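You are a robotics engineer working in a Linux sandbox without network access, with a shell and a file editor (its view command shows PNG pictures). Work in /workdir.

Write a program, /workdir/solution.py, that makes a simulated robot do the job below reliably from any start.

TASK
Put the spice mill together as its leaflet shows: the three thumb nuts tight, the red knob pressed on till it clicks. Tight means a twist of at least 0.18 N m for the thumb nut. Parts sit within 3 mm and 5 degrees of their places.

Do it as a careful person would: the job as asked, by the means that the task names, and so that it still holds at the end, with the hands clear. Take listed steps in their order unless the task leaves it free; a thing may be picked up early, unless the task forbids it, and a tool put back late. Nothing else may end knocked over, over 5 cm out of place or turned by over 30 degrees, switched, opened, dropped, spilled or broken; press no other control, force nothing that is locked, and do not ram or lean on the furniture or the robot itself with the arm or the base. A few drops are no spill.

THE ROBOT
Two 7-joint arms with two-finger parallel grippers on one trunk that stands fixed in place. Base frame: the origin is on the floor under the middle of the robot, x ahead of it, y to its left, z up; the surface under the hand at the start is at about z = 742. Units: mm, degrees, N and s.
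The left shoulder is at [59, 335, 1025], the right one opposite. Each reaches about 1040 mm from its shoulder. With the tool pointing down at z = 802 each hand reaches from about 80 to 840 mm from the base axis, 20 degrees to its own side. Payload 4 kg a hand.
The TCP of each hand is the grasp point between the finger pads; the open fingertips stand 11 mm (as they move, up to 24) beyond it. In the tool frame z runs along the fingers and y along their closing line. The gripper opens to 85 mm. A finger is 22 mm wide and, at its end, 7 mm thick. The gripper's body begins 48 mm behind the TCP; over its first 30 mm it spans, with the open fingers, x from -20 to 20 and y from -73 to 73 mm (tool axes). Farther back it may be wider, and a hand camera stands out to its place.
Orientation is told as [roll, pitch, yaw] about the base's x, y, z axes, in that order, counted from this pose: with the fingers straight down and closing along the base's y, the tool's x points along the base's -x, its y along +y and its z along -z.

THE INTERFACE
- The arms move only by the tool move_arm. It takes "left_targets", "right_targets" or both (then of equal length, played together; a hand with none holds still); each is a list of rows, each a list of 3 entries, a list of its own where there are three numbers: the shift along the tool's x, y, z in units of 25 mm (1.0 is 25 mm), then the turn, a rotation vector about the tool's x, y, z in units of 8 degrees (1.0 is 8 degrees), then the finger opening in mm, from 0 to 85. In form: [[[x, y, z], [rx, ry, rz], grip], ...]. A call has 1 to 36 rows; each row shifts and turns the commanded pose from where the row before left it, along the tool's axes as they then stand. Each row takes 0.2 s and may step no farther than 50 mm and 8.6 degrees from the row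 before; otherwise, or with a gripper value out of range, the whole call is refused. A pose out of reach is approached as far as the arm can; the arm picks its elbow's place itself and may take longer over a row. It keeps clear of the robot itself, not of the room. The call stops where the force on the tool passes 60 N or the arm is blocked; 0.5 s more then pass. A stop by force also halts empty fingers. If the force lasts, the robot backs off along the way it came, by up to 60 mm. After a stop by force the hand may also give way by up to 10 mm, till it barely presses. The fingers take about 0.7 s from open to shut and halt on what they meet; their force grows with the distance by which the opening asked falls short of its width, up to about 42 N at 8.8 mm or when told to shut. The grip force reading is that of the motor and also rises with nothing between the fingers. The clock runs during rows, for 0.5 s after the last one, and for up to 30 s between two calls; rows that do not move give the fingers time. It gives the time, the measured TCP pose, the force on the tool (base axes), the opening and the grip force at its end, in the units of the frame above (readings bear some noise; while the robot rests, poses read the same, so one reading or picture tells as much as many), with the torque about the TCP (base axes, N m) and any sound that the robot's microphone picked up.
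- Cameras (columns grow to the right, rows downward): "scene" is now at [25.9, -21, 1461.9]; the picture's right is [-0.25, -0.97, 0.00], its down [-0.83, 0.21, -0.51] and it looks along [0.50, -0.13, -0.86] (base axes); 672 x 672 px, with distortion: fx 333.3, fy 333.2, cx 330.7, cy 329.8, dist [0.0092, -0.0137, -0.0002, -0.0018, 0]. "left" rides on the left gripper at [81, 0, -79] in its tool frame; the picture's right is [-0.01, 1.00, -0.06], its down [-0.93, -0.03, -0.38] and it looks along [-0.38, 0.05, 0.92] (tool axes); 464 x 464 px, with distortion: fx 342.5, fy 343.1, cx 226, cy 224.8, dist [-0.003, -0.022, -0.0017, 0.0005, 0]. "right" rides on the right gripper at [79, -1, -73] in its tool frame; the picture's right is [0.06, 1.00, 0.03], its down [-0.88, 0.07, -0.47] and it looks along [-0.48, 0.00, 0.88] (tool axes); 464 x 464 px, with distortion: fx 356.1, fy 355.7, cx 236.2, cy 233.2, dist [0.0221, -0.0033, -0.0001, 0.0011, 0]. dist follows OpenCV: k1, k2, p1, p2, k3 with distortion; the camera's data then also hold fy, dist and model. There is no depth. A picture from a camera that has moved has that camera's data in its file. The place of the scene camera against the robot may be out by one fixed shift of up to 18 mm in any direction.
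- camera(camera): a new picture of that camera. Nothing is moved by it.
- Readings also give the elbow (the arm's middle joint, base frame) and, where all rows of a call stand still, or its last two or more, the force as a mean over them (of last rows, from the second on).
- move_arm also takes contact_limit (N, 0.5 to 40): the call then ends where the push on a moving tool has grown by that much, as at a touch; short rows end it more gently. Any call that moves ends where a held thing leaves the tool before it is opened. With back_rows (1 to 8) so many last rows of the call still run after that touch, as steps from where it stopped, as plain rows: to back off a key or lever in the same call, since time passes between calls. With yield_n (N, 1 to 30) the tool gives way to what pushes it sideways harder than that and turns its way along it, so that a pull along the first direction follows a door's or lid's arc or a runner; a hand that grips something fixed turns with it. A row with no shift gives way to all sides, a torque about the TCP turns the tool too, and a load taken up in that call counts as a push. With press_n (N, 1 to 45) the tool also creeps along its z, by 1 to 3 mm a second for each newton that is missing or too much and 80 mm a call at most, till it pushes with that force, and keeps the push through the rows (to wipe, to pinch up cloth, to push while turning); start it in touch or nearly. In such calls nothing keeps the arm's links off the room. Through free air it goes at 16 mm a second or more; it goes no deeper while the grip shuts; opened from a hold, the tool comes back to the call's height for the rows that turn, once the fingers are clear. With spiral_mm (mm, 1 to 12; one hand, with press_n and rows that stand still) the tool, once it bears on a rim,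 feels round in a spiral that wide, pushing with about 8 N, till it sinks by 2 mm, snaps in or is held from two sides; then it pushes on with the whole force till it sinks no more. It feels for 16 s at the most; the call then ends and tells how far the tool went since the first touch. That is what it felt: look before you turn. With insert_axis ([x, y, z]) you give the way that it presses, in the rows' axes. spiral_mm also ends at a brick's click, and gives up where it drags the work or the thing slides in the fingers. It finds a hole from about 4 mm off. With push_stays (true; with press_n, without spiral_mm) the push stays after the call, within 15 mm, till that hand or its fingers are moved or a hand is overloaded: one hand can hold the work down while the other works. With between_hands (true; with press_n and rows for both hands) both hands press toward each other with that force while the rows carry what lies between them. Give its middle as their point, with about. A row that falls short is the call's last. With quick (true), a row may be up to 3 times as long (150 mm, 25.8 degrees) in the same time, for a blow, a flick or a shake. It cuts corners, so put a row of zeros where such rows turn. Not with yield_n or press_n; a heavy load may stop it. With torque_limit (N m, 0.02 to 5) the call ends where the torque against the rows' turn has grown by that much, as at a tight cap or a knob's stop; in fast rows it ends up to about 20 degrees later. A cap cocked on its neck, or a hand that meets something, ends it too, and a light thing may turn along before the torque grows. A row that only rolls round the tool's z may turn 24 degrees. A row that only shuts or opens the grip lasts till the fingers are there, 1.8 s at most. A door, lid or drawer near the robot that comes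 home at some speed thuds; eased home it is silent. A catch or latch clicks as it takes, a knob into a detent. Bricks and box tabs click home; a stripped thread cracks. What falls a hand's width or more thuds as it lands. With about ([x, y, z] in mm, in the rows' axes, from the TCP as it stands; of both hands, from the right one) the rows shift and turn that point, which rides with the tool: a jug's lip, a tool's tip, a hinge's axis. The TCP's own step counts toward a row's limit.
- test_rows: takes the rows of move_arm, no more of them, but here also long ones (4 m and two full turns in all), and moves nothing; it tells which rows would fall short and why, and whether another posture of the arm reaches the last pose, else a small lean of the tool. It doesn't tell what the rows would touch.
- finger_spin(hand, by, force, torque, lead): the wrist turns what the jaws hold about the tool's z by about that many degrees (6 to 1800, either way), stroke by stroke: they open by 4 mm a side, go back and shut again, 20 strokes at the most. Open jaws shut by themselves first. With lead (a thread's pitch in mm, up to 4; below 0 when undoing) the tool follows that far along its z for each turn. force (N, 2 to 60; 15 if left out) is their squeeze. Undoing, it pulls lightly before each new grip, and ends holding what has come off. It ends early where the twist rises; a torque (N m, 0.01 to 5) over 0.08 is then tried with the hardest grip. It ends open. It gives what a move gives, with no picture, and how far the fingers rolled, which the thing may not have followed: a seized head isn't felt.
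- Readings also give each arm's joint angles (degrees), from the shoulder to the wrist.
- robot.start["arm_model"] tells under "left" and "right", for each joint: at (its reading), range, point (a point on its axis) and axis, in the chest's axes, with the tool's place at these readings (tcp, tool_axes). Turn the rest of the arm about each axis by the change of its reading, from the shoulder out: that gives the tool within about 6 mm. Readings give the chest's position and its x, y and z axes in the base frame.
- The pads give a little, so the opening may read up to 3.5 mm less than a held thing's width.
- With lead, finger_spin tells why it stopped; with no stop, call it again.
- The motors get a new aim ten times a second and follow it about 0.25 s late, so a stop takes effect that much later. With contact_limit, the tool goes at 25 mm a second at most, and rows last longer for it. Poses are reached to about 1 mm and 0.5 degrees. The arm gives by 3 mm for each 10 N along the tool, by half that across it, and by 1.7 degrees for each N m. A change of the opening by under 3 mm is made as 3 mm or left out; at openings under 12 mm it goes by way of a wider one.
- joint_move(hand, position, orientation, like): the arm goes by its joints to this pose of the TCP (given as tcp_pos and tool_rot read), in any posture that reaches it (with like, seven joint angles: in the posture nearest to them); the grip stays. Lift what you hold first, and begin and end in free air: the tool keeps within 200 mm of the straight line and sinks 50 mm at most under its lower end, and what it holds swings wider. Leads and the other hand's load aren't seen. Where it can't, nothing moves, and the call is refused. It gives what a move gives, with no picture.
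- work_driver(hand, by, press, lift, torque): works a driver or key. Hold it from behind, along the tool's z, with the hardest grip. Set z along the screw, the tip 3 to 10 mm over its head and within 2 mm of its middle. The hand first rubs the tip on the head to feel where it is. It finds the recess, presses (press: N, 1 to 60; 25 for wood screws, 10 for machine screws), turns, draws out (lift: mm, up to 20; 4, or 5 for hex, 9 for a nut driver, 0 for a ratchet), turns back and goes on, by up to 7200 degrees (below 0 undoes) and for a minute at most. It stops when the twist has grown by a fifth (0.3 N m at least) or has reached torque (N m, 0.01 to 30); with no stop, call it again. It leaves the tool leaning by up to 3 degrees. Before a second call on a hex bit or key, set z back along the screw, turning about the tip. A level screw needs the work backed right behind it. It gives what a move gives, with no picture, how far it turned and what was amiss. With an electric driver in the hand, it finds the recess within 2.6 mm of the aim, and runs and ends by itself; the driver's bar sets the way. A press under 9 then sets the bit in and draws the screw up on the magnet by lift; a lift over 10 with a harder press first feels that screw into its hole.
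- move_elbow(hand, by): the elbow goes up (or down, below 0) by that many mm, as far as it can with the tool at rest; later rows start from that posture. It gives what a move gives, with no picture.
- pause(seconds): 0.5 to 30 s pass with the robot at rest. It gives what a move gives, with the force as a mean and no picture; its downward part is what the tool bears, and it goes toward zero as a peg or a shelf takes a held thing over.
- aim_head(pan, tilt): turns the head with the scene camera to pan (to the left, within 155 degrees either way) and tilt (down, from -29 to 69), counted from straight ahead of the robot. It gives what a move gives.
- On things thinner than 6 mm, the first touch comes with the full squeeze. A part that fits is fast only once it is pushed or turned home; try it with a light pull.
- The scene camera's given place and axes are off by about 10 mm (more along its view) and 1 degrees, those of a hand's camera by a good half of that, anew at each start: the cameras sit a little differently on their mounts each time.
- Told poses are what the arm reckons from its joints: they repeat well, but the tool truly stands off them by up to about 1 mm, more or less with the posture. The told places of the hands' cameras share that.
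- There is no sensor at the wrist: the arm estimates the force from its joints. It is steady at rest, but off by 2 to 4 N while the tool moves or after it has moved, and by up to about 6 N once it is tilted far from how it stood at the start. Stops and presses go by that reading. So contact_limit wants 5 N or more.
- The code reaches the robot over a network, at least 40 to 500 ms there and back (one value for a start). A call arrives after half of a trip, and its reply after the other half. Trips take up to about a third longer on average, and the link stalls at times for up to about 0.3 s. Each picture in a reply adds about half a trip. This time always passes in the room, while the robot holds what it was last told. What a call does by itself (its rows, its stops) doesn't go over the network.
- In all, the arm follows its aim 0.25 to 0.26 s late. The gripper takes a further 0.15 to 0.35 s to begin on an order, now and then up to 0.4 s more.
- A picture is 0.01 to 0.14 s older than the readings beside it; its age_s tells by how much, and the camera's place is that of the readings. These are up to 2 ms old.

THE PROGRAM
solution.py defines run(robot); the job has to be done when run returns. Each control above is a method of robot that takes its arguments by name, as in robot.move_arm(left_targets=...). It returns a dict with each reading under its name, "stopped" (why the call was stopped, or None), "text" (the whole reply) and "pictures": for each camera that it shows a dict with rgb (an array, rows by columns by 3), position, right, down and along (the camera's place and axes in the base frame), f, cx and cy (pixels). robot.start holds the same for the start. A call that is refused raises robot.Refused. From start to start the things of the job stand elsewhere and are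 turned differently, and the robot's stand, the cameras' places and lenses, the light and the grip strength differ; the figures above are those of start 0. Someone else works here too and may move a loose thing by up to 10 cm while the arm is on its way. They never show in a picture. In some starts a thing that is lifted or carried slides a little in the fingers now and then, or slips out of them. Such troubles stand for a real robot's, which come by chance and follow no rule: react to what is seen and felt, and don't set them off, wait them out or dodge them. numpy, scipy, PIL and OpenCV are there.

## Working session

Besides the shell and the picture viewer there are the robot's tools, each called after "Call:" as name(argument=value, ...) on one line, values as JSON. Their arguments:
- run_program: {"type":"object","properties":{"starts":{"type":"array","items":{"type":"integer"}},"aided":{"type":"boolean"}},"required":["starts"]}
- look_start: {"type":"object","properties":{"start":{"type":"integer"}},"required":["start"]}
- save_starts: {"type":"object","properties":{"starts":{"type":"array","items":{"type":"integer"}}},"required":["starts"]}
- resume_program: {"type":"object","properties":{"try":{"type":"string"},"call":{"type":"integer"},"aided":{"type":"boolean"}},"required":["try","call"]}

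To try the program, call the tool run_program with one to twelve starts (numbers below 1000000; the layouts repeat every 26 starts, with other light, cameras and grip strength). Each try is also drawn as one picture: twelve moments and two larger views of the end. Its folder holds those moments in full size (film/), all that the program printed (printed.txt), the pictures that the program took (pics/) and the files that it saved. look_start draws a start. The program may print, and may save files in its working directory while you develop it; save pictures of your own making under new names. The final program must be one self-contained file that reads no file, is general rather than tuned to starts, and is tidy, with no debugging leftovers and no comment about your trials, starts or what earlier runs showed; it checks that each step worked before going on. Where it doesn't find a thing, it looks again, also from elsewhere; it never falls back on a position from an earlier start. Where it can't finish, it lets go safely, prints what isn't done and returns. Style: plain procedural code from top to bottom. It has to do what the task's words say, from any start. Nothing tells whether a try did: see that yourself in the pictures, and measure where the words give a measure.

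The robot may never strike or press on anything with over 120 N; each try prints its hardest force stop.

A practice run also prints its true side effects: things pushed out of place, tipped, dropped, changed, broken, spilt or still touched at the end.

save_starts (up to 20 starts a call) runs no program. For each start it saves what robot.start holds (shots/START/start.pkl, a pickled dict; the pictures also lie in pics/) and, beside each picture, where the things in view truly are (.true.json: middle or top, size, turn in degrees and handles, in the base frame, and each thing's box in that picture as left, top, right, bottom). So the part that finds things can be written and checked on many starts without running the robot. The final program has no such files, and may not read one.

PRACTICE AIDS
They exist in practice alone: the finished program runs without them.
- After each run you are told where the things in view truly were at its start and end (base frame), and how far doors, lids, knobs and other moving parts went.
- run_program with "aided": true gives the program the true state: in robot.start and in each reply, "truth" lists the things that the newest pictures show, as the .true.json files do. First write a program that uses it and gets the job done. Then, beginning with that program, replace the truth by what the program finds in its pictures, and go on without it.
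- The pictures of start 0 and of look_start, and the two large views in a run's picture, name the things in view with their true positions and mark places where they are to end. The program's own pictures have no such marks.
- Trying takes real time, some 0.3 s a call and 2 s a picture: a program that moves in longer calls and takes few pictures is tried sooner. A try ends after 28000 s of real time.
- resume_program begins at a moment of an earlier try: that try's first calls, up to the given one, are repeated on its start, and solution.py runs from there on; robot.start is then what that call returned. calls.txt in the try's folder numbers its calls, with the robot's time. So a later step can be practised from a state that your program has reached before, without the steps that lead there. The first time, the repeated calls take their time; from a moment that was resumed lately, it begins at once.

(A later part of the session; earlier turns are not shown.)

```bash
cd /workdir && cat src/b_shapes.py src/c_motion.py src/d_vision.py
```

```text
# ---------------------------------------------------------------- shapes
# A shape is a set of solids with points along their edges; a point is a row of place and direction.

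def box(x0, x1, y0, y1, z0, z1):
    hull = np.array(list(itertools.product((x0, x1), (y0, y1), (z0, z1))), float)
    return SimpleNamespace(low=hull.min(0), high=hull.max(0), hull=hull, frame=np.eye(4), profile=None)


def lathed(profile, rims, bore=0.0, frame=np.eye(4)):
    """A round solid from (radius, height) pairs; `rims` lists those that are sharp edges."""
    profile = np.array(profile, float)
    r = profile[:, 0].max()
    return SimpleNamespace(low=np.array([-r, -r, profile[0, 1]]), high=np.array([r, r, profile[-1, 1]]),
                           hull=np.vstack([circle(*ring, frame)[:, :3] for ring in profile]),
                           frame=frame, profile=profile, rims=rims, bore=bore)


def line(a, b, gap=2.0):
    a, b = np.array(a, float), np.array(b, float)
    count = int(np.clip(norm(b - a) / gap, 2, 24))
    return np.hstack([np.linspace(a, b, count + 2)[1:-1], np.tile(unit(b - a), (count, 1))])


def circle(r, z, frame=np.eye(4)):
    t = np.linspace(0, 2 * np.pi, int(np.clip(np.pi * r, 16, 60)), endpoint=False)
    points = apply(frame, np.c_[r * np.cos(t), r * np.sin(t), z + 0 * t])
    return np.hstack([points, np.c_[-np.sin(t), np.cos(t), 0 * t] @ frame[:3, :3].T])


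def rectangle(x0, x1, y0, y1, z):
    corners = [(x0, y0, z), (x1, y0, z), (x1, y1, z), (x0, y1, z)]
    return np.vstack([line(corners[i - 1], corners[i]) for i in range(4)])


def shape(solids, marks=()):
    edges, flanks, bends = list(marks), [], []
    for s in solids:
        if s.profile is None:
            (x0, y0, z0), (x1, y1, z1) = s.low, s.high
            edges += [rectangle(x0, x1, y0, y1, z) for z in (z0, z1)]
            edges += [line((x, y, z0), (x, y, z1)) for x in (x0, x1) for y in (y0, y1)]
            continue
        edges += [circle(*s.profile[i], s.frame) for i in s.rims]
        edges += [circle(s.bore, z, s.frame) for z in (s.low[2], s.high[2]) if s.bore]
        for a, b in zip(s.profile, s.profile[1:]):
            flanks += [[*apply(s.frame, (0, 0, z)), *s.frame[:3, 2], r, dr / dz]
                       for r, z, _, dr, dz, _ in line([*a, 0], [*b, 0]) if dz > 0.3]
        for i in set(range(1, len(s.profile) - 1)) - set(s.rims):
            ring, axis = circle(*s.profile[i], s.frame), s.frame[:3, 2]
            faces = [dz * np.cross(ring[:, 3:], axis) - dr * axis for dr, dz in np.diff(s.profile[i - 1:i + 2], axis=0)]
            bends += list(np.hstack([ring, *faces]))
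    hull = np.vstack([s.hull for s in solids])
    middle = (hull.min(0) + hull.max(0)) / 2
    return SimpleNamespace(solids=solids, hull=hull, middle=middle, radius=norm(hull - middle).max(),
                           edges=np.vstack(edges), flanks=np.reshape(flanks, (-1, 8)),
                           bends=np.reshape(bends, (-1, 12)))


def drawing(edges):
    """A shape that is nothing but edges."""
    return SimpleNamespace(solids=[], edges=np.vstack(edges), flanks=np.zeros((0, 8)), bends=np.zeros((0, 12)))


def peg(x, r, z0, z1):
    return lathed([(r, z0), (r, z1)], [1], frame=pose((x, 0, 0)))


# The mill at its usual size. The body's origin is under the spindle and its drawer opens toward -y.
LEDGE, DECK, SPINDLE_TOP, STUD_X, STUD_TOP, PIN_X, PIN_TOP = 7.3, 61.1, 153.5, 67.0, 78.5, 80.3, 21.5
DRAWER_PULL = lathed([(7.7, 7), (7.7, 15.6)], [0, 1], frame=pose((0, -40.7, 17.5), turn((90, 0, 0))))
SHAPES = {
    'body': shape([box(-90, 90, -75, 55, 0, LEDGE), box(-82.6, -30.6, -47.5, 47.5, LEDGE, 44),
                   box(30.6, 82.6, -47.5, 47.5, LEDGE, 44), box(-30.6, 30.6, 36, 47.5, LEDGE, 44),
                   box(-84.7, 84.7, -49.7, 49.7, 44, DECK), lathed([(24.9, DECK), (24.9, 67.1)], [0, 1], 21.2),
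                   peg(0, 5, DECK, 131.3), box(-3.3, 3.3, -3.3, 3.3, 131.3, 140.7), peg(0, 2.9, 140.7, SPINDLE_TOP),
                   peg(STUD_X, 2.9, DECK, STUD_TOP), peg(-STUD_X, 2.9, DECK, STUD_TOP)]),
    'drawer': shape([box(-28.6, 28.6, -40.7, 40.7, 0, 33.4)] + [DRAWER_PULL] * 4,  # only its pull tells its front
                    [rectangle(-25.6, 25.6, -37.7, 37.7, 33.4)]),
    'ring': shape([lathed([(19.9, 0), (19.9, 17.8)], [0, 1], 15.9)]),
    'cone': shape([lathed([(13.3, 0), (13.3, 5), (9.8, 18.6), (9.8, 29.8)], [0, 3], 5.4)]),
    'sleeve': shape([lathed([(7.9, 0), (7.9, 39.4)], [0, 1], 5.65)]),
    'hopper': shape([lathed([(29.3, 0), (29.3, 54.8)], [0, 1], 26.2),
                     box(28, 77.7, -10.8, 10.8, 0, 4.7), box(-77.7, -28, -10.8, 10.8, 0, 4.7)],
                    [circle(3.7, 4.7, pose((x, 0, 0))) for x in (-STUD_X, STUD_X)]),
    'cover': shape([lathed([(25, 0), (25, 5), (29.5, 5), (29.5, 8), (14, 9), (14, 18.4)], [2, 3, 4, 5], 8.4)]),
    'crank': shape([box(-10.8, 10.8, -10.8, 10.8, 0, 9.4), box(10.8, 89.5, -6.6, 6.6, 0, 7.3),
                    peg(PIN_X, 2.8, 7.3, PIN_TOP)], [rectangle(-4.07, 4.07, -4.07, 4.07, 9.4)]),
    'nut': shape([lathed([(7.5, 0), (7.5, 3.5), (12, 3.5), (12.6, 4.3), (12.6, 12.9), (12, 13.7)], [0, 1, 2, 5])],
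                 [circle(3.7, 0), circle(3.15, 13.7)]),
    'knob': shape([lathed([(9.4, 0), (8.6, 9.1), (12, 17.4), (12.9, 25.3), (10.4, 29.6), (8.8, 32.5)], [0, 5])],
                  [circle(3.6, 0)]),
}
# The leaflet stands like a tent. This is its front, with the dark picture of the mill from above.
LEAFLET = drawing([rectangle(-210, 210, 0, 305, 0), rectangle(71.8, 166.3, 9.2, 73.4, 0)[::3]])
CARD, CARD_POSE = box(-210, 210, 0, 305, -6, -3), pose((0, -96, 0), turn((70, 0, 0)))


def fingertip(opening):
    """How far the fingertips stand beyond the TCP."""
    return np.sqrt(56.8 ** 2 - (opening / 2 - 5.4) ** 2) - 32.04


def finger_solids(opening):
    y, z = opening / 2, fingertip(opening)
    return [solid for s in (1, -1) for solid in (
        box(-11, 11, s * y, s * (y + 7.5), z - 38, z),
        box(-8, 8, s * y, s * (y + 15), z - 45, z - 6),
        box(-19.5, 19.5, s * (y + 0.5), s * (y + 14), z - 62, z - 38),
        box(-14, 14, s * (y + 0.5), s * (y + 32), z - 62, z - 43))]


def finger_shape(opening):
    """The edges of the pads that a hand camera sees against the table."""
    y, z = opening / 2, fingertip(opening)
    return drawing([edge for s in (1, -1) for edge in (
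        line((-11, s * y, z - 36), (-11, s * y, z - 6), 3), line((-6, s * y, z), (6, s * y, z)),
        line((9.3, s * y, z - 1.2), (9.3, s * (y + 7), z - 1.2), 1))])


def outline(form, eye):
    """The edge points of a shape together with those where its round flanks turn away from the eye."""
    centre, axis, r, slope = np.split(form.flanks, [3, 6, 7], axis=1)
    height = ((eye - centre) * axis).sum(1, keepdims=True)
    toward = eye - centre - height * axis
    cos = (r + slope * height) / (norm(toward)[:, None] + 1e-9)
    facing = ((eye - form.bends[:, None, :3]) * form.bends[:, 6:].reshape(-1, 2, 3)).sum(2)
    points = [form.edges, form.bends[facing.prod(1) < 0, :6]]
    for side in (1, -1):
        out = cos * unit(toward) + side * np.sqrt(np.maximum(0, 1 - cos ** 2)) * np.cross(axis, unit(toward))
        points.append(np.hstack([centre + r * out, axis + slope * out])[abs(cos[:, 0]) < 0.9])
    return np.vstack(points)


def hidden(points, eye, solids, skin):
    """Which points lie behind the solids, these being taken as thinner by `skin`."""
    behind = np.zeros(len(points), bool)
    for s in solids:
        start, ray = (points - s.frame[:3, 3]) @ s.frame[:3, :3], (eye - points) @ s.frame[:3, :3] + 1e-9
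        a, b = (s.low + skin - start) / ray, (s.high - skin - start) / ray
        enter, leave = np.maximum(np.minimum(a, b).max(1), 0), np.minimum(np.maximum(a, b).min(1), 1)
        hit = enter < leave
        if s.profile is not None and hit.any():
            start, ray, enter, leave = start[hit], ray[hit], enter[hit], leave[hit]
            shares = np.r_[0.01, 0.03, np.linspace(0.07, 0.99, 14)]
            inside = start[:, None] + ray[:, None] * (enter[:, None] + np.outer(leave - enter, shares))[..., None]
            r = np.hypot(inside[..., 0], inside[..., 1])
            wall = np.interp(inside[..., 2], s.profile[:, 1], s.profile[:, 0])
            hit[hit] = ((r < wall - skin) & (r >= (s.bore and s.bore + skin))).any(1)
        behind |= hit
    return behind


# ---------------------------------------------------------------- the arms

UPPER_ARM, FOREARM, WRIST_TO_TCP = 420.7, 314.4, 309.5
FULL_STRETCH = 718.0


def shoulder(hand):
    return np.array([59.0, 335.0 * SIDE[hand], 1025.0])


def stretch(hand, T):
    """From the shoulder to the wrist."""
    return T[:3, 3] - WRIST_TO_TCP * T[:3, 2] - shoulder(hand)


def posture(hand, T):
    """The joint angles at which the arm takes this pose with its elbow up."""
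    span = stretch(hand, T)
    length, way = norm(span), unit(span)
    along = min((UPPER_ARM ** 2 - FOREARM ** 2 + length ** 2) / (2 * length), UPPER_ARM)
    upper_arm = along * way + np.sqrt(UPPER_ARM ** 2 - along ** 2) * unit(UP - way[2] * way)
    forearm, ahead = unit(span - upper_arm), unit(span * [1, 1, 0])
    across, fingers = np.array([-ahead[1], ahead[0], 0]), T[:3, 2]
    under = forearm[2] * ahead - (forearm @ ahead) * UP
    return np.array([-SIDE[hand] * bearing(span), bearing((upper_arm[2], upper_arm @ ahead)), 0,
                     angle_between(upper_arm, forearm), SIDE[hand] * bearing((fingers @ under, fingers @ across)),
                     angle_between(forearm, fingers), -SIDE[hand] * bearing(forearm @ T[:3, :3])])


def strain(hand, T):
    """Zero for an easy pose, more toward the joints' limits, infinite beyond them."""
    length, (_, upper_arm, _, _, _, bend, twist) = norm(stretch(hand, T)), posture(hand, T)
    if not (280 < length < FULL_STRETCH and 16 < bend < 110 and abs(twist) < 163):
        return np.inf
    return (max(0, length - 640) / 60 + max(0, 340 - length) / 60 + max(0, 12 - upper_arm) / 6
            + max(0, 35 - bend) / 15 + max(0, bend - 95) / 15 + max(0, abs(twist) - 110) / 50)


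def within_reach(hand, T):
    """The pose, leant about its TCP if the arm is too short for it."""
    for _ in range(50):
        if norm(stretch(hand, T)) < FULL_STRETCH - 2:
            break
        T = turned_about(T, T[:3, 3], unit(np.cross(T[:3, 2], T[:3, 3] - shoulder(hand))))
    return T


def reading(hand, name):
    return np.array(now.reply[f'{hand}_{name}'], float)


def tool(hand):
    roll, pitch, yaw = reading(hand, 'tool_rot')
    return pose(reading(hand, 'tcp_pos'), hand_axes(yaw - 180, pitch, roll))


def play(hand, path, rest=0, **options):
    """Send the tool through the poses of `path`; a number in it is a new opening. Returns why it was stopped."""
    path = [*path, *[None] * rest]
    for first in range(0, len(path), 36):
        rows, aim = [], now.aim[hand]
        for entry in path[first:first + 36]:
            step = np.eye(4)
            if np.ndim(entry):
                step, aim = inverse(aim) @ entry, entry
            elif entry is not None:
                now.grip[hand] = float(np.clip(entry, 0, 85))
            rows.append([(step[:3, 3] / 25).tolist(), (turn_vector(step[:3, :3]) / 8).tolist(), now.grip[hand]])
        now.reply = now.robot.move_arm(**{hand + '_targets': rows}, **options)
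        gap, twist = apart(aim, tool(hand))
        followed = gap < 6 and twist < 2.5 and not now.reply['stopped'] and 'press_n' not in options
        now.aim[hand] = between(aim, tool(hand), 0.5 if followed else 1.0)
        if now.reply['stopped'] or ((gap > 15 or twist > 6) and 'press_n' not in options):
            return now.reply['stopped'] or 'out of reach'
    return None


def elbow_drift(hand):
    """The elbow drifts aside as the hand moves, which would in time run a joint into its stop."""
    return abs(reading(hand, 'joint angles')[2])


def raise_elbow(hand):
    highest = shoulder(hand)[2] + UPPER_ARM * np.cos(np.radians(posture(hand, tool(hand))[1]))
    sag = highest - reading(hand, 'elbow')[2]
    if 25 < elbow_drift(hand) < 90 and sag > 8:
        now.reply = now.robot.move_elbow(hand=hand, by=float(min(sag + 10, 200)))


def unwind(hand, T):
    """Go to this pose by the joints, ending with the elbow up."""
    angles = Rotation.from_matrix(T[:3, :3] * [-1, 1, -1]).as_euler('xyz', degrees=True)
    now.reply = now.robot.joint_move(hand=hand, position=T[:3, 3].tolist(), orientation=angles.tolist(),
                                     like=posture(hand, T).tolist())
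    now.aim[hand] = tool(hand)


def line_path(A, B, step):
    gap, twist = apart(A, B)
    count = int(max(1, np.ceil(gap / step), np.ceil(twist / 8)))
    return [between(A, B, (i + 1) / count) for i in range(count)]


def straight(hand, T, step=20.0, **options):
    return play(hand, line_path(now.aim[hand], T, step), **options)


def set_grip(hand, opening):
    play(hand, [opening])


def settle(hand, T, point=(0, 0, 0), tolerance=0.35):
    """Correct the pose till `point` (tool frame) lies sideways within the tolerance of where T puts it."""
    for attempt in range(8):
        miss = apply(T, point) - apply(tool(hand), point)
        if norm(miss[:2]) < tolerance * (1 + attempt / 8) and abs(miss[2]) < 0.9 and apart(T, tool(hand))[1] < 0.6:
            return
        straight(hand, T, 5)


def swing_path(hand, A, B, step):
    """From A to B, twisting the wrist the way round that stays inside its range."""
    tilts = [swing_onto(-UP, T[:3, 2]) for T in (A, B)]
    start, end = [bearing(turn(-tilt) @ T[:3, 0]) for tilt, T in zip(tilts, (A, B))]

    def at(share, spin):
        R = turn(tilts[0] + share * (tilts[1] - tilts[0])) @ hand_axes(start + share * spin)
        return within_reach(hand, pose(A[:3, 3] + share * (B[:3, 3] - A[:3, 3]), R))

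    spin = wrap(end - start)
    twists = [reading(hand, 'joint angles')[6]] + [posture(hand, at(share, spin))[6] for share in np.linspace(0, 1, 12)]
    spin += SIDE[hand] * 360 * np.round(np.unwrap(twists, period=360)[-1] / 360)
    count = int(max(1, np.ceil(apart(A, B)[0] / step), np.ceil(np.hypot(spin, norm(tilts[1] - tilts[0])) / 7.5)))
    marks = [A] + [at((i + 1) / count, spin) for i in range(count)]
    return [T for a, b in zip(marks, marks[1:]) for T in line_path(a, b, 45)]


# ---------------------------------------------------------------- pictures

COLOUR_MIX = np.array([[1 / 3, 1 / 3, 1 / 3], [0.9, -0.9, 0], [0.45, 0.45, -0.9]], np.float32)


def sized(T, scale=None):
    """The pose with this mill's size folded in, to be applied to a shape."""
    return T @ np.diag([scale or now.scale] * 3 + [1.0])


def moved_by(T, change):
    return T @ pose(change[:3], turn(change[3:]))


def camera_pose(picture):
    axes = Rotation.from_matrix(np.c_[picture['right'], picture['down'], picture['along']]).as_matrix()
    return pose(picture['position'], axes)


def make_view(hand, picture, opening):
    """A picture prepared for matching; `field` holds each pixel's edge direction as a doubled angle."""
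    rgb = cv2.GaussianBlur(picture['rgb'].astype(np.float32), (0, 0), 0.8)
    mixed = rgb @ COLOUR_MIX.T
    gx, gy = (cv2.Sobel(mixed, cv2.CV_32F, *order, scale=1 / 8) for order in ((1, 0), (0, 1)))
    power = (gx ** 2 + gy ** 2).sum(2)
    grain = float(np.sqrt(np.median(power))) + 0.3
    field = np.dstack([(gx ** 2 - gy ** 2).sum(2), 2 * (gx * gy).sum(2)]) / (power + (2 * grain) ** 2)[..., None]
    return SimpleNamespace(hand=hand, tool=camera_pose(picture) @ inverse(now.told_mount[hand]), opening=opening,
                           rgb=np.uint8(rgb + 0.5), mixed=mixed, field=field, grain=grain,
                           fingers=finger_solids(opening), distortion=np.float32(picture.get('dist', [0] * 5)),
                           focal=np.float32([picture['f'], picture.get('fy', picture['f'])]),
                           centre=np.float32([picture['cx'], picture['cy']]))


def snap(hand):
    picture = now.robot.camera(camera=hand)['pictures'][hand]
    return make_view(hand, picture, float(reading(hand, 'opening')))


def eye_pose(view):
    return view.tool @ now.mount[view.hand]


def project(view, points):
    """Pixels of points given in the camera's frame."""
    depth = np.maximum(points[..., 2], 1)
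    x, y = np.clip(points[..., 0] / depth, -1.2, 1.2), np.clip(points[..., 1] / depth, -1.2, 1.2)
    k1, k2, p1, p2, k3 = view.distortion
    r2 = x * x + y * y
    gain = 1 + r2 * (k1 + r2 * (k2 + r2 * k3)) + 2 * (p1 * y + p2 * x)
    return np.stack([x * gain + p2 * r2, y * gain + p1 * r2], -1) * view.focal + view.centre


def sample(image, pixels, method=cv2.INTER_LINEAR):
    return cv2.remap(image, pixels.astype(np.float32), None, method, borderMode=cv2.BORDER_REPLICATE)


def in_frame(view, pixels):
    return ((pixels > 4) & (pixels < np.array(view.rgb.shape[1::-1]) - 5)).all(-1)


def in_sight(view, points, others):
    """Which points (base frame) are hidden neither by the fingers nor by the leaflet nor by the other things."""
    eye, to_card = eye_pose(view)[:3, 3], np.linalg.inv(now.leaflet @ CARD_POSE)
    clear = ~hidden(apply(inverse(view.tool), points), now.mount[view.hand][:3, 3], view.fingers, -0.6)
    clear &= ~hidden(apply(to_card, points), apply(to_card, eye), [CARD], 0.0)
    for other in others:
        form, back = SHAPES[other.kind], np.linalg.inv(sized(other.pose))
        start, end = apply(back, points), apply(back, eye)
        if (norm(np.cross(unit(start - end), form.middle - end)) < form.radius).any():
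            clear &= ~hidden(start, end, form.solids, 0.0)
    return clear


def sighting(view, form, placing, others=None):
    """The edge points that show when `placing` puts the shape into the camera's frame, with pixels and normals."""
    eye = np.linalg.inv(placing)[:3, 3]
    edges = outline(form, eye)
    edges = edges[~hidden(edges[:, :3], eye, form.solids, 0.25)]
    whole = len(edges)
    edges = edges[in_frame(view, project(view, apply(placing, edges[:, :3])))]
    if others is not None:
        edges = edges[in_sight(view, apply(eye_pose(view) @ placing, edges[:, :3]), others)]
    pixels = project(view, apply(placing, edges[:, :3]))
    along = unit(project(view, apply(placing, edges[:, :3] + 0.3 * edges[:, 3:])) - pixels)
    return SimpleNamespace(view=view, placing=placing, points=edges[:, :3], pixels=pixels, along=along,
                           normals=along[:, ::-1] * [-1, 1], whole=whole)


def sight(view, kind, T, others):
    return sighting(view, SHAPES[kind], inverse(eye_pose(view)) @ sized(T), others)


def thinned(seen, step):
    seen.points, seen.normals = seen.points[::step], seen.normals[::step]
    return seen


def best_first(scored):
    return sorted(scored, key=lambda entry: -entry[0])


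def find_edges(seen, reach):
    """For each point, how far along its normal the picture's edge lies, and how clear it is (0 to 1)."""
    steps = np.arange(-reach - 1, reach + 1.01, 0.5)
    across = seen.pixels[:, None] + steps[:, None] * seen.normals[:, None]
    profile = sum(sample(seen.view.mixed, across + side * seen.along[:, None], cv2.INTER_CUBIC) / 3
                  for side in (-1.5, 0, 1.5))
    slope, steps = norm(profile[:, 2:] - profile[:, :-2]), steps[2:-2]
    peaks = (slope[:, 1:-1] >= slope[:, :-2]) & (slope[:, 1:-1] > slope[:, 2:])
    rows, best = np.arange(len(slope)), (peaks * np.sqrt(slope[:, 1:-1]) * np.exp(-(steps / reach) ** 2)).argmax(1)
    before, top, after = (slope[rows, best + i] for i in range(3))
    fine = np.clip(0.25 * (before - after) / np.minimum(before - 2 * top + after, -1e-6), -0.5, 0.5)
    return steps[best] + fine, peaks[rows, best] * top ** 2 / (top ** 2 + (2 * seen.view.grain) ** 2)


def agreement(seen, pixels):
    """How well the picture's edges at these pixels run the way the shape's edges do (-1 to 1)."""
    nx, ny = seen.normals.T
    field = sample(seen.view.field, pixels)
    return field[..., 0] * (nx * nx - ny * ny) + field[..., 1] * (2 * nx * ny)


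def slide(sightings, shifts):
    """The best of the shifts (base frame) for what is sighted, and its score."""
    scores, count = np.zeros(len(shifts)), 20
    for seen in sightings:
        if len(seen.points):
            points = apply(seen.placing, seen.points) + (shifts @ eye_pose(seen.view)[:3, :3])[:, None]
            scores += agreement(seen, project(seen.view, points.astype(np.float32))).sum(1)
            count += len(seen.points)
    return scores.max() / count, shifts[scores.argmax()]


def grid(reach, step, height=0):
    flat, tall = (np.arange(-(r // step), r // step + 1) * step for r in (reach, height))
    return np.array(list(itertools.product(flat, flat, tall)), float)


def match(sightings):
    """The share of the sighted edge points that the pictures bear out."""
    total, count = 0.0, 10
    for seen in sightings:
        if len(seen.points):
            offsets, _ = find_edges(seen, 3)
            total += (agreement(seen, seen.pixels[None])[0] * np.exp(-(offsets / 1.5) ** 2)).sum()
            count += len(offsets)
    return total / count


def fit(subjects, placings, spread, reaches):
    """Least-squares fit of shapes to the pictures' edges, searching for these ever closer.

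    Each subject is (view, shape, things that may hide it). `placings(x)` puts each into its camera's frame,
    and `spread` tells how far from zero each of the unknowns x is expected to be.
    """
    x, stiffness = np.zeros(len(spread)), 1 / np.square(spread)
    for reach in reaches:
        normal, pull = np.diag(stiffness), -stiffness * x
        nudged = np.array([placings(x + 0.01 * step) for step in np.eye(len(x))])
        for i, ((view, form, others), placing) in enumerate(zip(subjects, placings(x))):
            seen = sighting(view, form, placing, others)
            if len(seen.points) < 6:
                continue
            offsets, clarity = find_edges(seen, reach)
            weights = clarity / (1 + (offsets / (0.35 * reach)) ** 2) ** 2
            points = seen.points @ nudged[:, i, :3, :3].transpose(0, 2, 1) + nudged[:, i, None, :3, 3]
            slopes = ((project(view, points) - seen.pixels) * seen.normals).sum(2) / 0.01
            normal += (slopes * weights) @ slopes.T
            pull += slopes @ (weights * offsets)
        x = x + np.linalg.solve(normal, pull)
    return x
```

```bash
cd /workdir && cat src/g_room.py src/j_run.py
```

```text
# ---------------------------------------------------------------- keeping clear

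@functools.cache
def hand_points(opening):
    """Points all over the hand and wrist (tool frame), so close that the spindle cannot pass between them."""
    solids = finger_solids(opening) + [
        box(-20, 20, -66 - opening / 12, 66 + opening / 12, -100, -48), box(-34, 34, -40, 40, -100, -78),
        box(-56, -35, -17, 17, -128, -88), box(38, 102, -19, 19, -122, -80), box(-46, 75, -46, 46, -175, -130),
        box(-48, 48, -48, 48, -360, -175)]
    points = []
    for s in solids:
        gap = 4 if s.high[2] > 0 else 6.5
        ticks = [np.linspace(a, b, int((b - a) / gap) + 2) for a, b in zip(s.low, s.high)]
        block = np.array(list(itertools.product(*ticks)))
        points.append(block[((block == s.low) | (block == s.high)).any(1)])
    return np.vstack(points)


def besides(*left_out):
    return [thing for thing in now.things if thing.pose is not None and all(thing is not one for one in left_out)]


def height_map(things, margin):
    heights = np.zeros(MAP.shape[:2], np.float32)
    hulls = [apply(sized(thing.pose), solid.hull) for thing in things for solid in SHAPES[thing.kind].solids]
    for hull in sorted(hulls, key=lambda points: points[:, 2].max()):
        fill_hull(heights, cells(hull), float(hull[:, 2].max() - now.table))
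    return cv2.dilate(heights, disc(margin))


def headroom(heights, points):
    return (points[:, 2] - now.table - sample(heights, cells(points)[None], cv2.INTER_NEAREST)[0]).min()


def fit_leaflet(views, guess, shifts, yaws, sizes):
    tried = []
    for yaw, size in itertools.product(yaws, sizes):
        T = sized(turned_about(guess, guess[:3, 3], yaw * UP), size)
        score, shift = slide([sighting(view, LEAFLET, inverse(eye_pose(view)) @ T) for view in views], shifts)
        tried.append((score, shifted(T, shift)))
    return best_first(tried)[0]


def chart_leaflet(views):
    """Find the leaflet roughly with the scene camera, then exactly in these views."""
    for hand in HANDS:
        park(hand)
    now.reply = now.robot.aim_head(pan=0, tilt=45)
    now.mount['scene'] = now.told_mount['scene'] = pose()
    scene = make_view('scene', now.robot.camera(camera='scene')['pictures']['scene'], 0)
    T = pose((926, 0, now.table), turn(-90 * UP)) @ CARD_POSE
    anywhere = np.array(list(itertools.product(range(-200, 201, 8), range(-560, 561, 8), [0])))
    _, T = fit_leaflet([scene], T, anywhere, range(-18, 19, 3), np.linspace(0.88, 1.12, 9))
    _, T = fit_leaflet(views, T, grid(75, 2.5), range(-8, 9), np.linspace(0.93, 1.07, 13))
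    score, T = fit_leaflet(views, T, grid(3, 1), np.linspace(-1, 1, 7), np.linspace(0.99, 1.01, 7))
    say('leaflet', score, T[:3, 3], bearing(T[:3, 0]), 420 * norm(T[:3, 0]), true_of('leaflet', T[:3, 3]))
    if score > 0.3:
        now.leaflet = T @ inverse(CARD_POSE)


def leaflet_gaps(points):
    """How far each of the points lies outside the leaflet."""
    x, y, z = np.moveaxis(apply(np.linalg.inv(now.leaflet), points), -1, 0)
    return np.maximum(abs(x) - 210, 0.94 * (abs(y) - 96) + 0.342 * z)


def chart_room(bare):
    """Whatever is neither bare table nor a known thing is in the way; it is taken to rise steeply from its outline."""
    leaflet = sum(15 * (leaflet_gaps(map_points(height)) < 18) for height in range(0, 345, 15))
    free = (bare | (height_map(besides(), 20) + leaflet > 0)).astype(np.uint8)
    free = cv2.morphologyEx(cv2.morphologyEx(free, cv2.MORPH_CLOSE, disc(4)), cv2.MORPH_OPEN, disc(12))
    slopes = (1 - free) * 15 + 2.7 * cv2.distanceTransform(1 - free, cv2.DIST_L2, 3) * CELL
    now.clutter = np.float32(np.maximum(leaflet, np.minimum(slopes, np.where(MAP[..., 0] > 780, 300, 70))))


def obstacles():
    """The heights to stay over; a thing that was lost may be anywhere near where it was last seen."""
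    unsure = [(norm(MAP - thing.last_seen[:2]) < 200) * np.float32(175 if thing is now.body else 60)
              for thing in now.things if thing.pose is None and thing.last_seen is not None]
    return np.max([height_map(besides(now.carried), 20), now.clutter, *unsure], axis=0)


def off_leaflet(hand, T, points):
    """The nearest pose on the same level at which these points (tool frame) are well clear of the leaflet."""
    nearby = (within_reach(hand, shifted(T, step)) for step in sorted(grid(80, 10), key=norm))
    return next((S for S in nearby if leaflet_gaps(apply(S, points)).min() > 32), T)


def travel(hand, goal, load=None, step=30):
    """Go to a pose, rising over whatever is on the way. `load` holds the carried points in the tool frame."""
    points = hand_points(round(max(float(reading(hand, 'opening')), now.grip[hand])))
    if load is not None:
        points = np.vstack([points, load])
    heights, start = obstacles(), off_leaflet(hand, now.aim[hand], points)
    path = [start] + swing_path(hand, start, off_leaflet(hand, goal, points), step)
    needed = np.array([max(S[2, 3] + 22 - headroom(heights, apply(S, points)) for S in line_path(A, B, 8))
                       for A, B in zip(path[:1] + path, path[1:] + path[-1:])])
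    needed = np.maximum(needed, min(path[0][2, 3], goal[2, 3]) if load is not None else [T[2, 3] for T in path])
    levels = np.minimum(np.maximum.accumulate(needed), np.maximum.accumulate(needed[::-1])[::-1])
    marks = [within_reach(hand, shifted(T, (level - T[2, 3]) * UP)) for T, level in zip(path, levels)]
    marks = [now.aim[hand], *marks, within_reach(hand, goal)]
    stop = play(hand, [T for A, B in zip(marks, marks[1:]) for T in line_path(A, B, step + 8)], rest=2)
    if stop:
        now.failed += [] if 'left the tool' in stop else [(hand, goal)]
        raise Setback(f'the {hand} hand did not get where it should: {stop}')
    raise_elbow(hand)


def rest_pose(hand):
    return pose((480, 520 * SIDE[hand], now.table + 280), hand_axes(0))


def park(hand):
    untangle(hand)
    if apart(now.aim[hand], rest_pose(hand))[0] > 20:
        travel(hand, rest_pose(hand), step=40)
        if elbow_drift(hand) > 20:
            unwind(hand, rest_pose(hand))


def untangle(hand):
    """If the elbow has swung far aside or the wrist has flipped over, go high and back to the side by the joints."""
    if elbow_drift(hand) > 60 or reading(hand, 'joint angles')[5] < 0:
        high = shifted(rest_pose(hand), 50 * UP)
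        straight(hand, within_reach(hand, shifted(tool(hand), max(0, (high - tool(hand))[2, 3]) * UP)))
        unwind(hand, high)


def make_way_for(hand):
    park(HANDS[hand == 'left'])
    untangle(hand)


# ---------------------------------------------------------------- looking around

SURVEY = {'left': [(450, 380), (755, 380), (755, 210), (755, 40), (450, 40), (450, 210)],
          'right': [(450, -450), (755, -450), (755, -290), (755, -130), (450, -130), (450, -290)]}
SURVEY_OFFSETS = [(0, 0), (-70, 80), (40, -80)]
PARTS = ('hopper', 'drawer', 'cover', 'ring', 'crank', 'knob', 'nut', 'nut', 'nut', 'cone', 'sleeve')


def look_down(hand, place, height=330):
    """A picture of a place on the table from as nearly over it as the camera gets."""
    make_way_for(hand)
    now.grip[hand] = 85.0
    eye = np.r_[np.clip(place[0], 380, 715), place[1], now.table + height]
    slant = np.clip(bearing((height, place[0] - eye[0])), -8, 14)
    R = hand_axes(0, angle_between(now.mount[hand][:3, 2], UP) + slant)
    travel(hand, pose(eye - R @ now.mount[hand][:3, 3], R), step=40)
    return snap(hand)


def survey(offset=(0, 0)):
    return [look_down(hand, np.add(place, offset)) for hand in HANDS for place in SURVEY[hand]]


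def viewpoints(hand, target, distance):
    """Poses in reach and clear of everything from which the hand's camera sees the target from several sides."""
    heights, poses = obstacles(), []
    for side, lean in ((-100, 0), (-35, 28), (20, -12), (100, 10), (70, 50), (35, 55), (0, 50), (-35, 55), (-70, 50)):
        R = hand_axes(bearing(target - shoulder(hand)) + side, lean)
        for _ in range(4):
            T = pose(target - R @ apply(now.mount[hand], (0, -25, distance)), R)
            rise = max(0, 30 - headroom(heights, apply(T, hand_points(85))))
            T = within_reach(hand, shifted(T, rise * UP))
            R = T[:3, :3]
        sight_line = np.linspace(target, (T @ now.mount[hand])[:3, 3])
        poses += [T] if np.isfinite(strain(hand, T)) and rise < 180 and leaflet_gaps(sight_line).min() > 0 else []
    return poses[:4]


def look_around(target, distance=200, hands=HANDS):
    """Pictures of a place from several sides, by the hand that gets round it best."""
    plans = {hand: viewpoints(hand, target, distance) for hand in hands}
    hand = max(hands, key=lambda hand: len(plans[hand]) - norm(tool(hand)[:3, 3] - target) / 1000)
    make_way_for(hand)
    now.grip[hand], views = 85.0, []
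    for T in plans[hand]:
        travel(hand, T, step=40)
        views.append(snap(hand))
    return views


def check_camera(hand):
    """Fit the camera's mount to its own fingers, over a plain piece of table. Returns the pictures."""
    for place in SURVEY[hand][::-1]:
        views = [look_down(hand, np.add(place, (80, 0)))]
        play(hand, [], rest=5)
        now.told_mount[hand] = inverse(tool(hand)) @ snap(hand).tool @ now.told_mount[hand]
        for opening in (55, 25):
            set_grip(hand, opening)
            views.append(snap(hand))
        set_grip(hand, 85)
        if fit_to_fingers(hand, views) > 0.55:
            return views
    raise GiveUp(f'the {hand} camera does not show its fingers clearly')


def forget_moved(views):
    """Give up the place of each loose thing that these views ought to show but do not."""
    for thing in besides(now.carried):
        if thing.seat is None:
            framed = showing(views, thing.kind, thing.pose)
            seen = [sight(view, thing.kind, thing.pose, besides(thing)) for view in framed]
            seen = [one for one in seen if len(one.points) > 0.7 * one.whole]
            if seen and slide(seen, grid(2, 0.5))[0] < 0.6 * FOUND[thing.kind]:
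                lose(thing)


def find_missing(views):
    """Look in these views for each part, as it usually lies or on its other end."""
    for thing in now.things:
        if thing.pose is None:
            rests = RESTS[thing.kind]
            on_end = [rest for rest in rests[1:] if thing.kind in ROUND and rest[1] % 180 == 0]
            found = search(thing.kind, rests[:1] + on_end, views)
            if found and found[0][0] > FOUND[thing.kind]:
                thing.pose = found[0][1]


def take_stock():
    """Calibrate the cameras, then find the body, its size, the table's height and every part."""
    finger_views = [view for hand in HANDS for view in check_camera(hand)]
    views = []
    for offset in SURVEY_OFFSETS:
        views += survey(offset)
        score, body, scale, _ = size_up_body(views)
        if score > FOUND['body']:
            break
    else:
        raise GiveUp("the mill's body is nowhere to be seen")
    now.body.pose, now.scale, now.table = body, scale, body[2, 3]
    close = [view for hand in HANDS[::-1] for view in look_around(apply(body, (0, 0, 70)), 235, [hand])]
    _, now.body.pose, now.scale, now.mount = fit_body(body, scale, close + showing(views, 'body', body), finger_views)
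    now.table = now.body.pose[2, 3]
    chart_leaflet(views)
    bare = bare_table(views)
    find_missing(views)
    chart_room(bare)
    for thing in now.things:
        if thing.pose is None:
            pick_out(thing, views)
            chart_room(bare)


def lose(thing, last_seen=None):
    thing.last_seen = middle(thing.kind, thing.pose) if last_seen is None else last_seen
    thing.pose = None
    if thing is now.body:
        move_body_to(None)
    else:
        thing.seat = None


def nearer_hand(place):
    return min(HANDS, key=lambda hand: norm((place - shoulder(hand))[:2]))


def inspect(kind, found):
    """Look closely at the best of the finds. Gives the pose of the way of lying that fits best, if any fits."""
    place, others = middle(kind, found[0][1]), besides()
    views = look_around(place, 235 if kind == 'body' else 190)
    if not views:
        return None
    score, T = best_first([home_in(kind, T, views, others, (-10, 0, 10))
                           for _, T in found if norm(middle(kind, T) - place) < 20])[0]
    gain, flipped = overturned(kind, score, T, views, others)
    say('   flip', gain)
    T = flipped if gain > 0 else T
    if kind != 'body':
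        askew = fit_leaning(kind, T, views, others)
        score, T = askew if askew[0] > score + 0.05 and apart(askew[1], T)[1] > 5 else (score, T)
    say('inspect', kind, score, tilt_of(T), true_off(kind, T))
    return T if score > 0.75 * FOUND[kind] else None


def pick_out(thing, views):
    """Find a thing that may lie any way up, or on the mill, by close looks at what these views suggest."""
    floors = [0] if now.body.pose is None else [0, LEDGE * now.scale, DECK * now.scale]
    found = best_first([find for floor in floors for find in search(thing.kind, RESTS[thing.kind], views, floor)])
    say('finds', [(round(s, 2), np.round(middle(thing.kind, T)).tolist(), round(tilt_of(T))) for s, T in found[:6]])
    for _ in range(3):
        if found and thing.pose is None:
            thing.pose = inspect(thing.kind, found)
            found = [find for find in found if norm(middle(thing.kind, find[1]) - middle(thing.kind, found[0][1])) > 20]


def find_again(thing):
    """Search where the thing was last seen, then all over the table."""
    for offset in [None] * (thing.last_seen is not None) + SURVEY_OFFSETS:
        views = survey(offset) if offset else [look_down(nearer_hand(thing.last_seen), thing.last_seen[:2] + step, 310)
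                                               for step in ((-110, 0), (0, -70), (0, 70))]
        forget_moved(views)
        pick_out(thing, views)
        if thing.pose is not None:
            return move_body_to(now.body.pose)
    raise GiveUp(f'the {thing.kind} is nowhere to be seen')


# ---------------------------------------------------------------- the whole job

STEPS = [('finding the parts', take_stock),
         ('making room for the work', make_room),
         ('putting the drawer in', shut_drawer),
         ('fitting the ring', stack, 'ring', 61.5, 3),
         ('fitting the cone', stack, 'cone', 61.5, 4),
         ('fitting the sleeve', stack, 'sleeve', 91.6, 2),
         ('fitting the hopper', stack, 'hopper', 61.5, 1.2, (0, 180)),
         ('screwing the first nut on', screw_on, -STUD_X, 67.0, STUD_TOP),
         ('tightening the first nut', tighten, -STUD_X),
         ('screwing the second nut on', screw_on, STUD_X, 67.0, STUD_TOP),
         ('tightening the second nut', tighten, STUD_X),
         ('fitting the cover', stack, 'cover', 111.3, 1.2),
         ('fitting the crank', stack, 'crank', 131.3, 0.7, (0,)),
         ('screwing the top nut on', screw_on, 0, 141.6, SPINDLE_TOP),
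         ('squaring the crank', square_crank),
         ('tightening the top nut', tighten, 0),
         ('pressing the knob on', click_knob),
         ('checking that the top nut is still tight', tighten, 0)]


def begin(robot):
    now.robot, now.reply, now.carried, now.move = robot, robot.start, None, None
    now.aim = {hand: tool(hand) for hand in HANDS}
    now.grip = {hand: 85.0 for hand in HANDS}
    now.told_mount = {hand: inverse(tool(hand)) @ camera_pose(robot.start['pictures'][hand]) for hand in HANDS}
    now.mount = dict(now.told_mount)
    now.wood = {hand: [] for hand in HANDS}
    now.scale, now.table = 1.0, 742.0
    now.leaflet, now.clutter = pose(), np.zeros(MAP.shape[:2], np.float32)
    now.things = [SimpleNamespace(kind=kind, pose=None, seat=None, last_seen=None) for kind in ('body',) + PARTS]
    now.body = now.things[0]


def carry_out(step, *arguments):
    now.failed = []
    for attempt in range(7):
        try:
            if attempt:
                recover()
            return step(*arguments)
        except (Setback, now.robot.Refused) as setback:
            print(f'Setback: {setback}')
    raise GiveUp('it went wrong too often')


def withdraw():
    """Set down whatever is held on what is under it, and take both hands away."""
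    if now.carried and holding(now.move):
        hand = now.move.hand
        ease(hand, shifted(tool(hand), (now.table + 25 - tool(hand)[2, 3]) * UP), 4)
        let_go(now.carried, now.move, tool(hand) @ now.move.held)
    recover()
    for hand in sorted(HANDS, key=lambda hand: abs(tool(hand)[1, 3])):
        try:
            park(hand)
        except (Setback, now.robot.Refused) as setback:
            print(f'Setback: {setback}')


def run(robot):
    begin(robot)
    for done, (name, *step) in enumerate(STEPS):
        try:
            carry_out(*step)
        except Exception as reason:  # whatever the reason, the hands still have to let go
            print(f'Stopped at {name}: {reason}. Not done:', ', '.join(entry[0] for entry in STEPS[done:]))
            break
    else:
        print('The mill is put together: the three nuts are tight and the knob has clicked.')
    withdraw()
```

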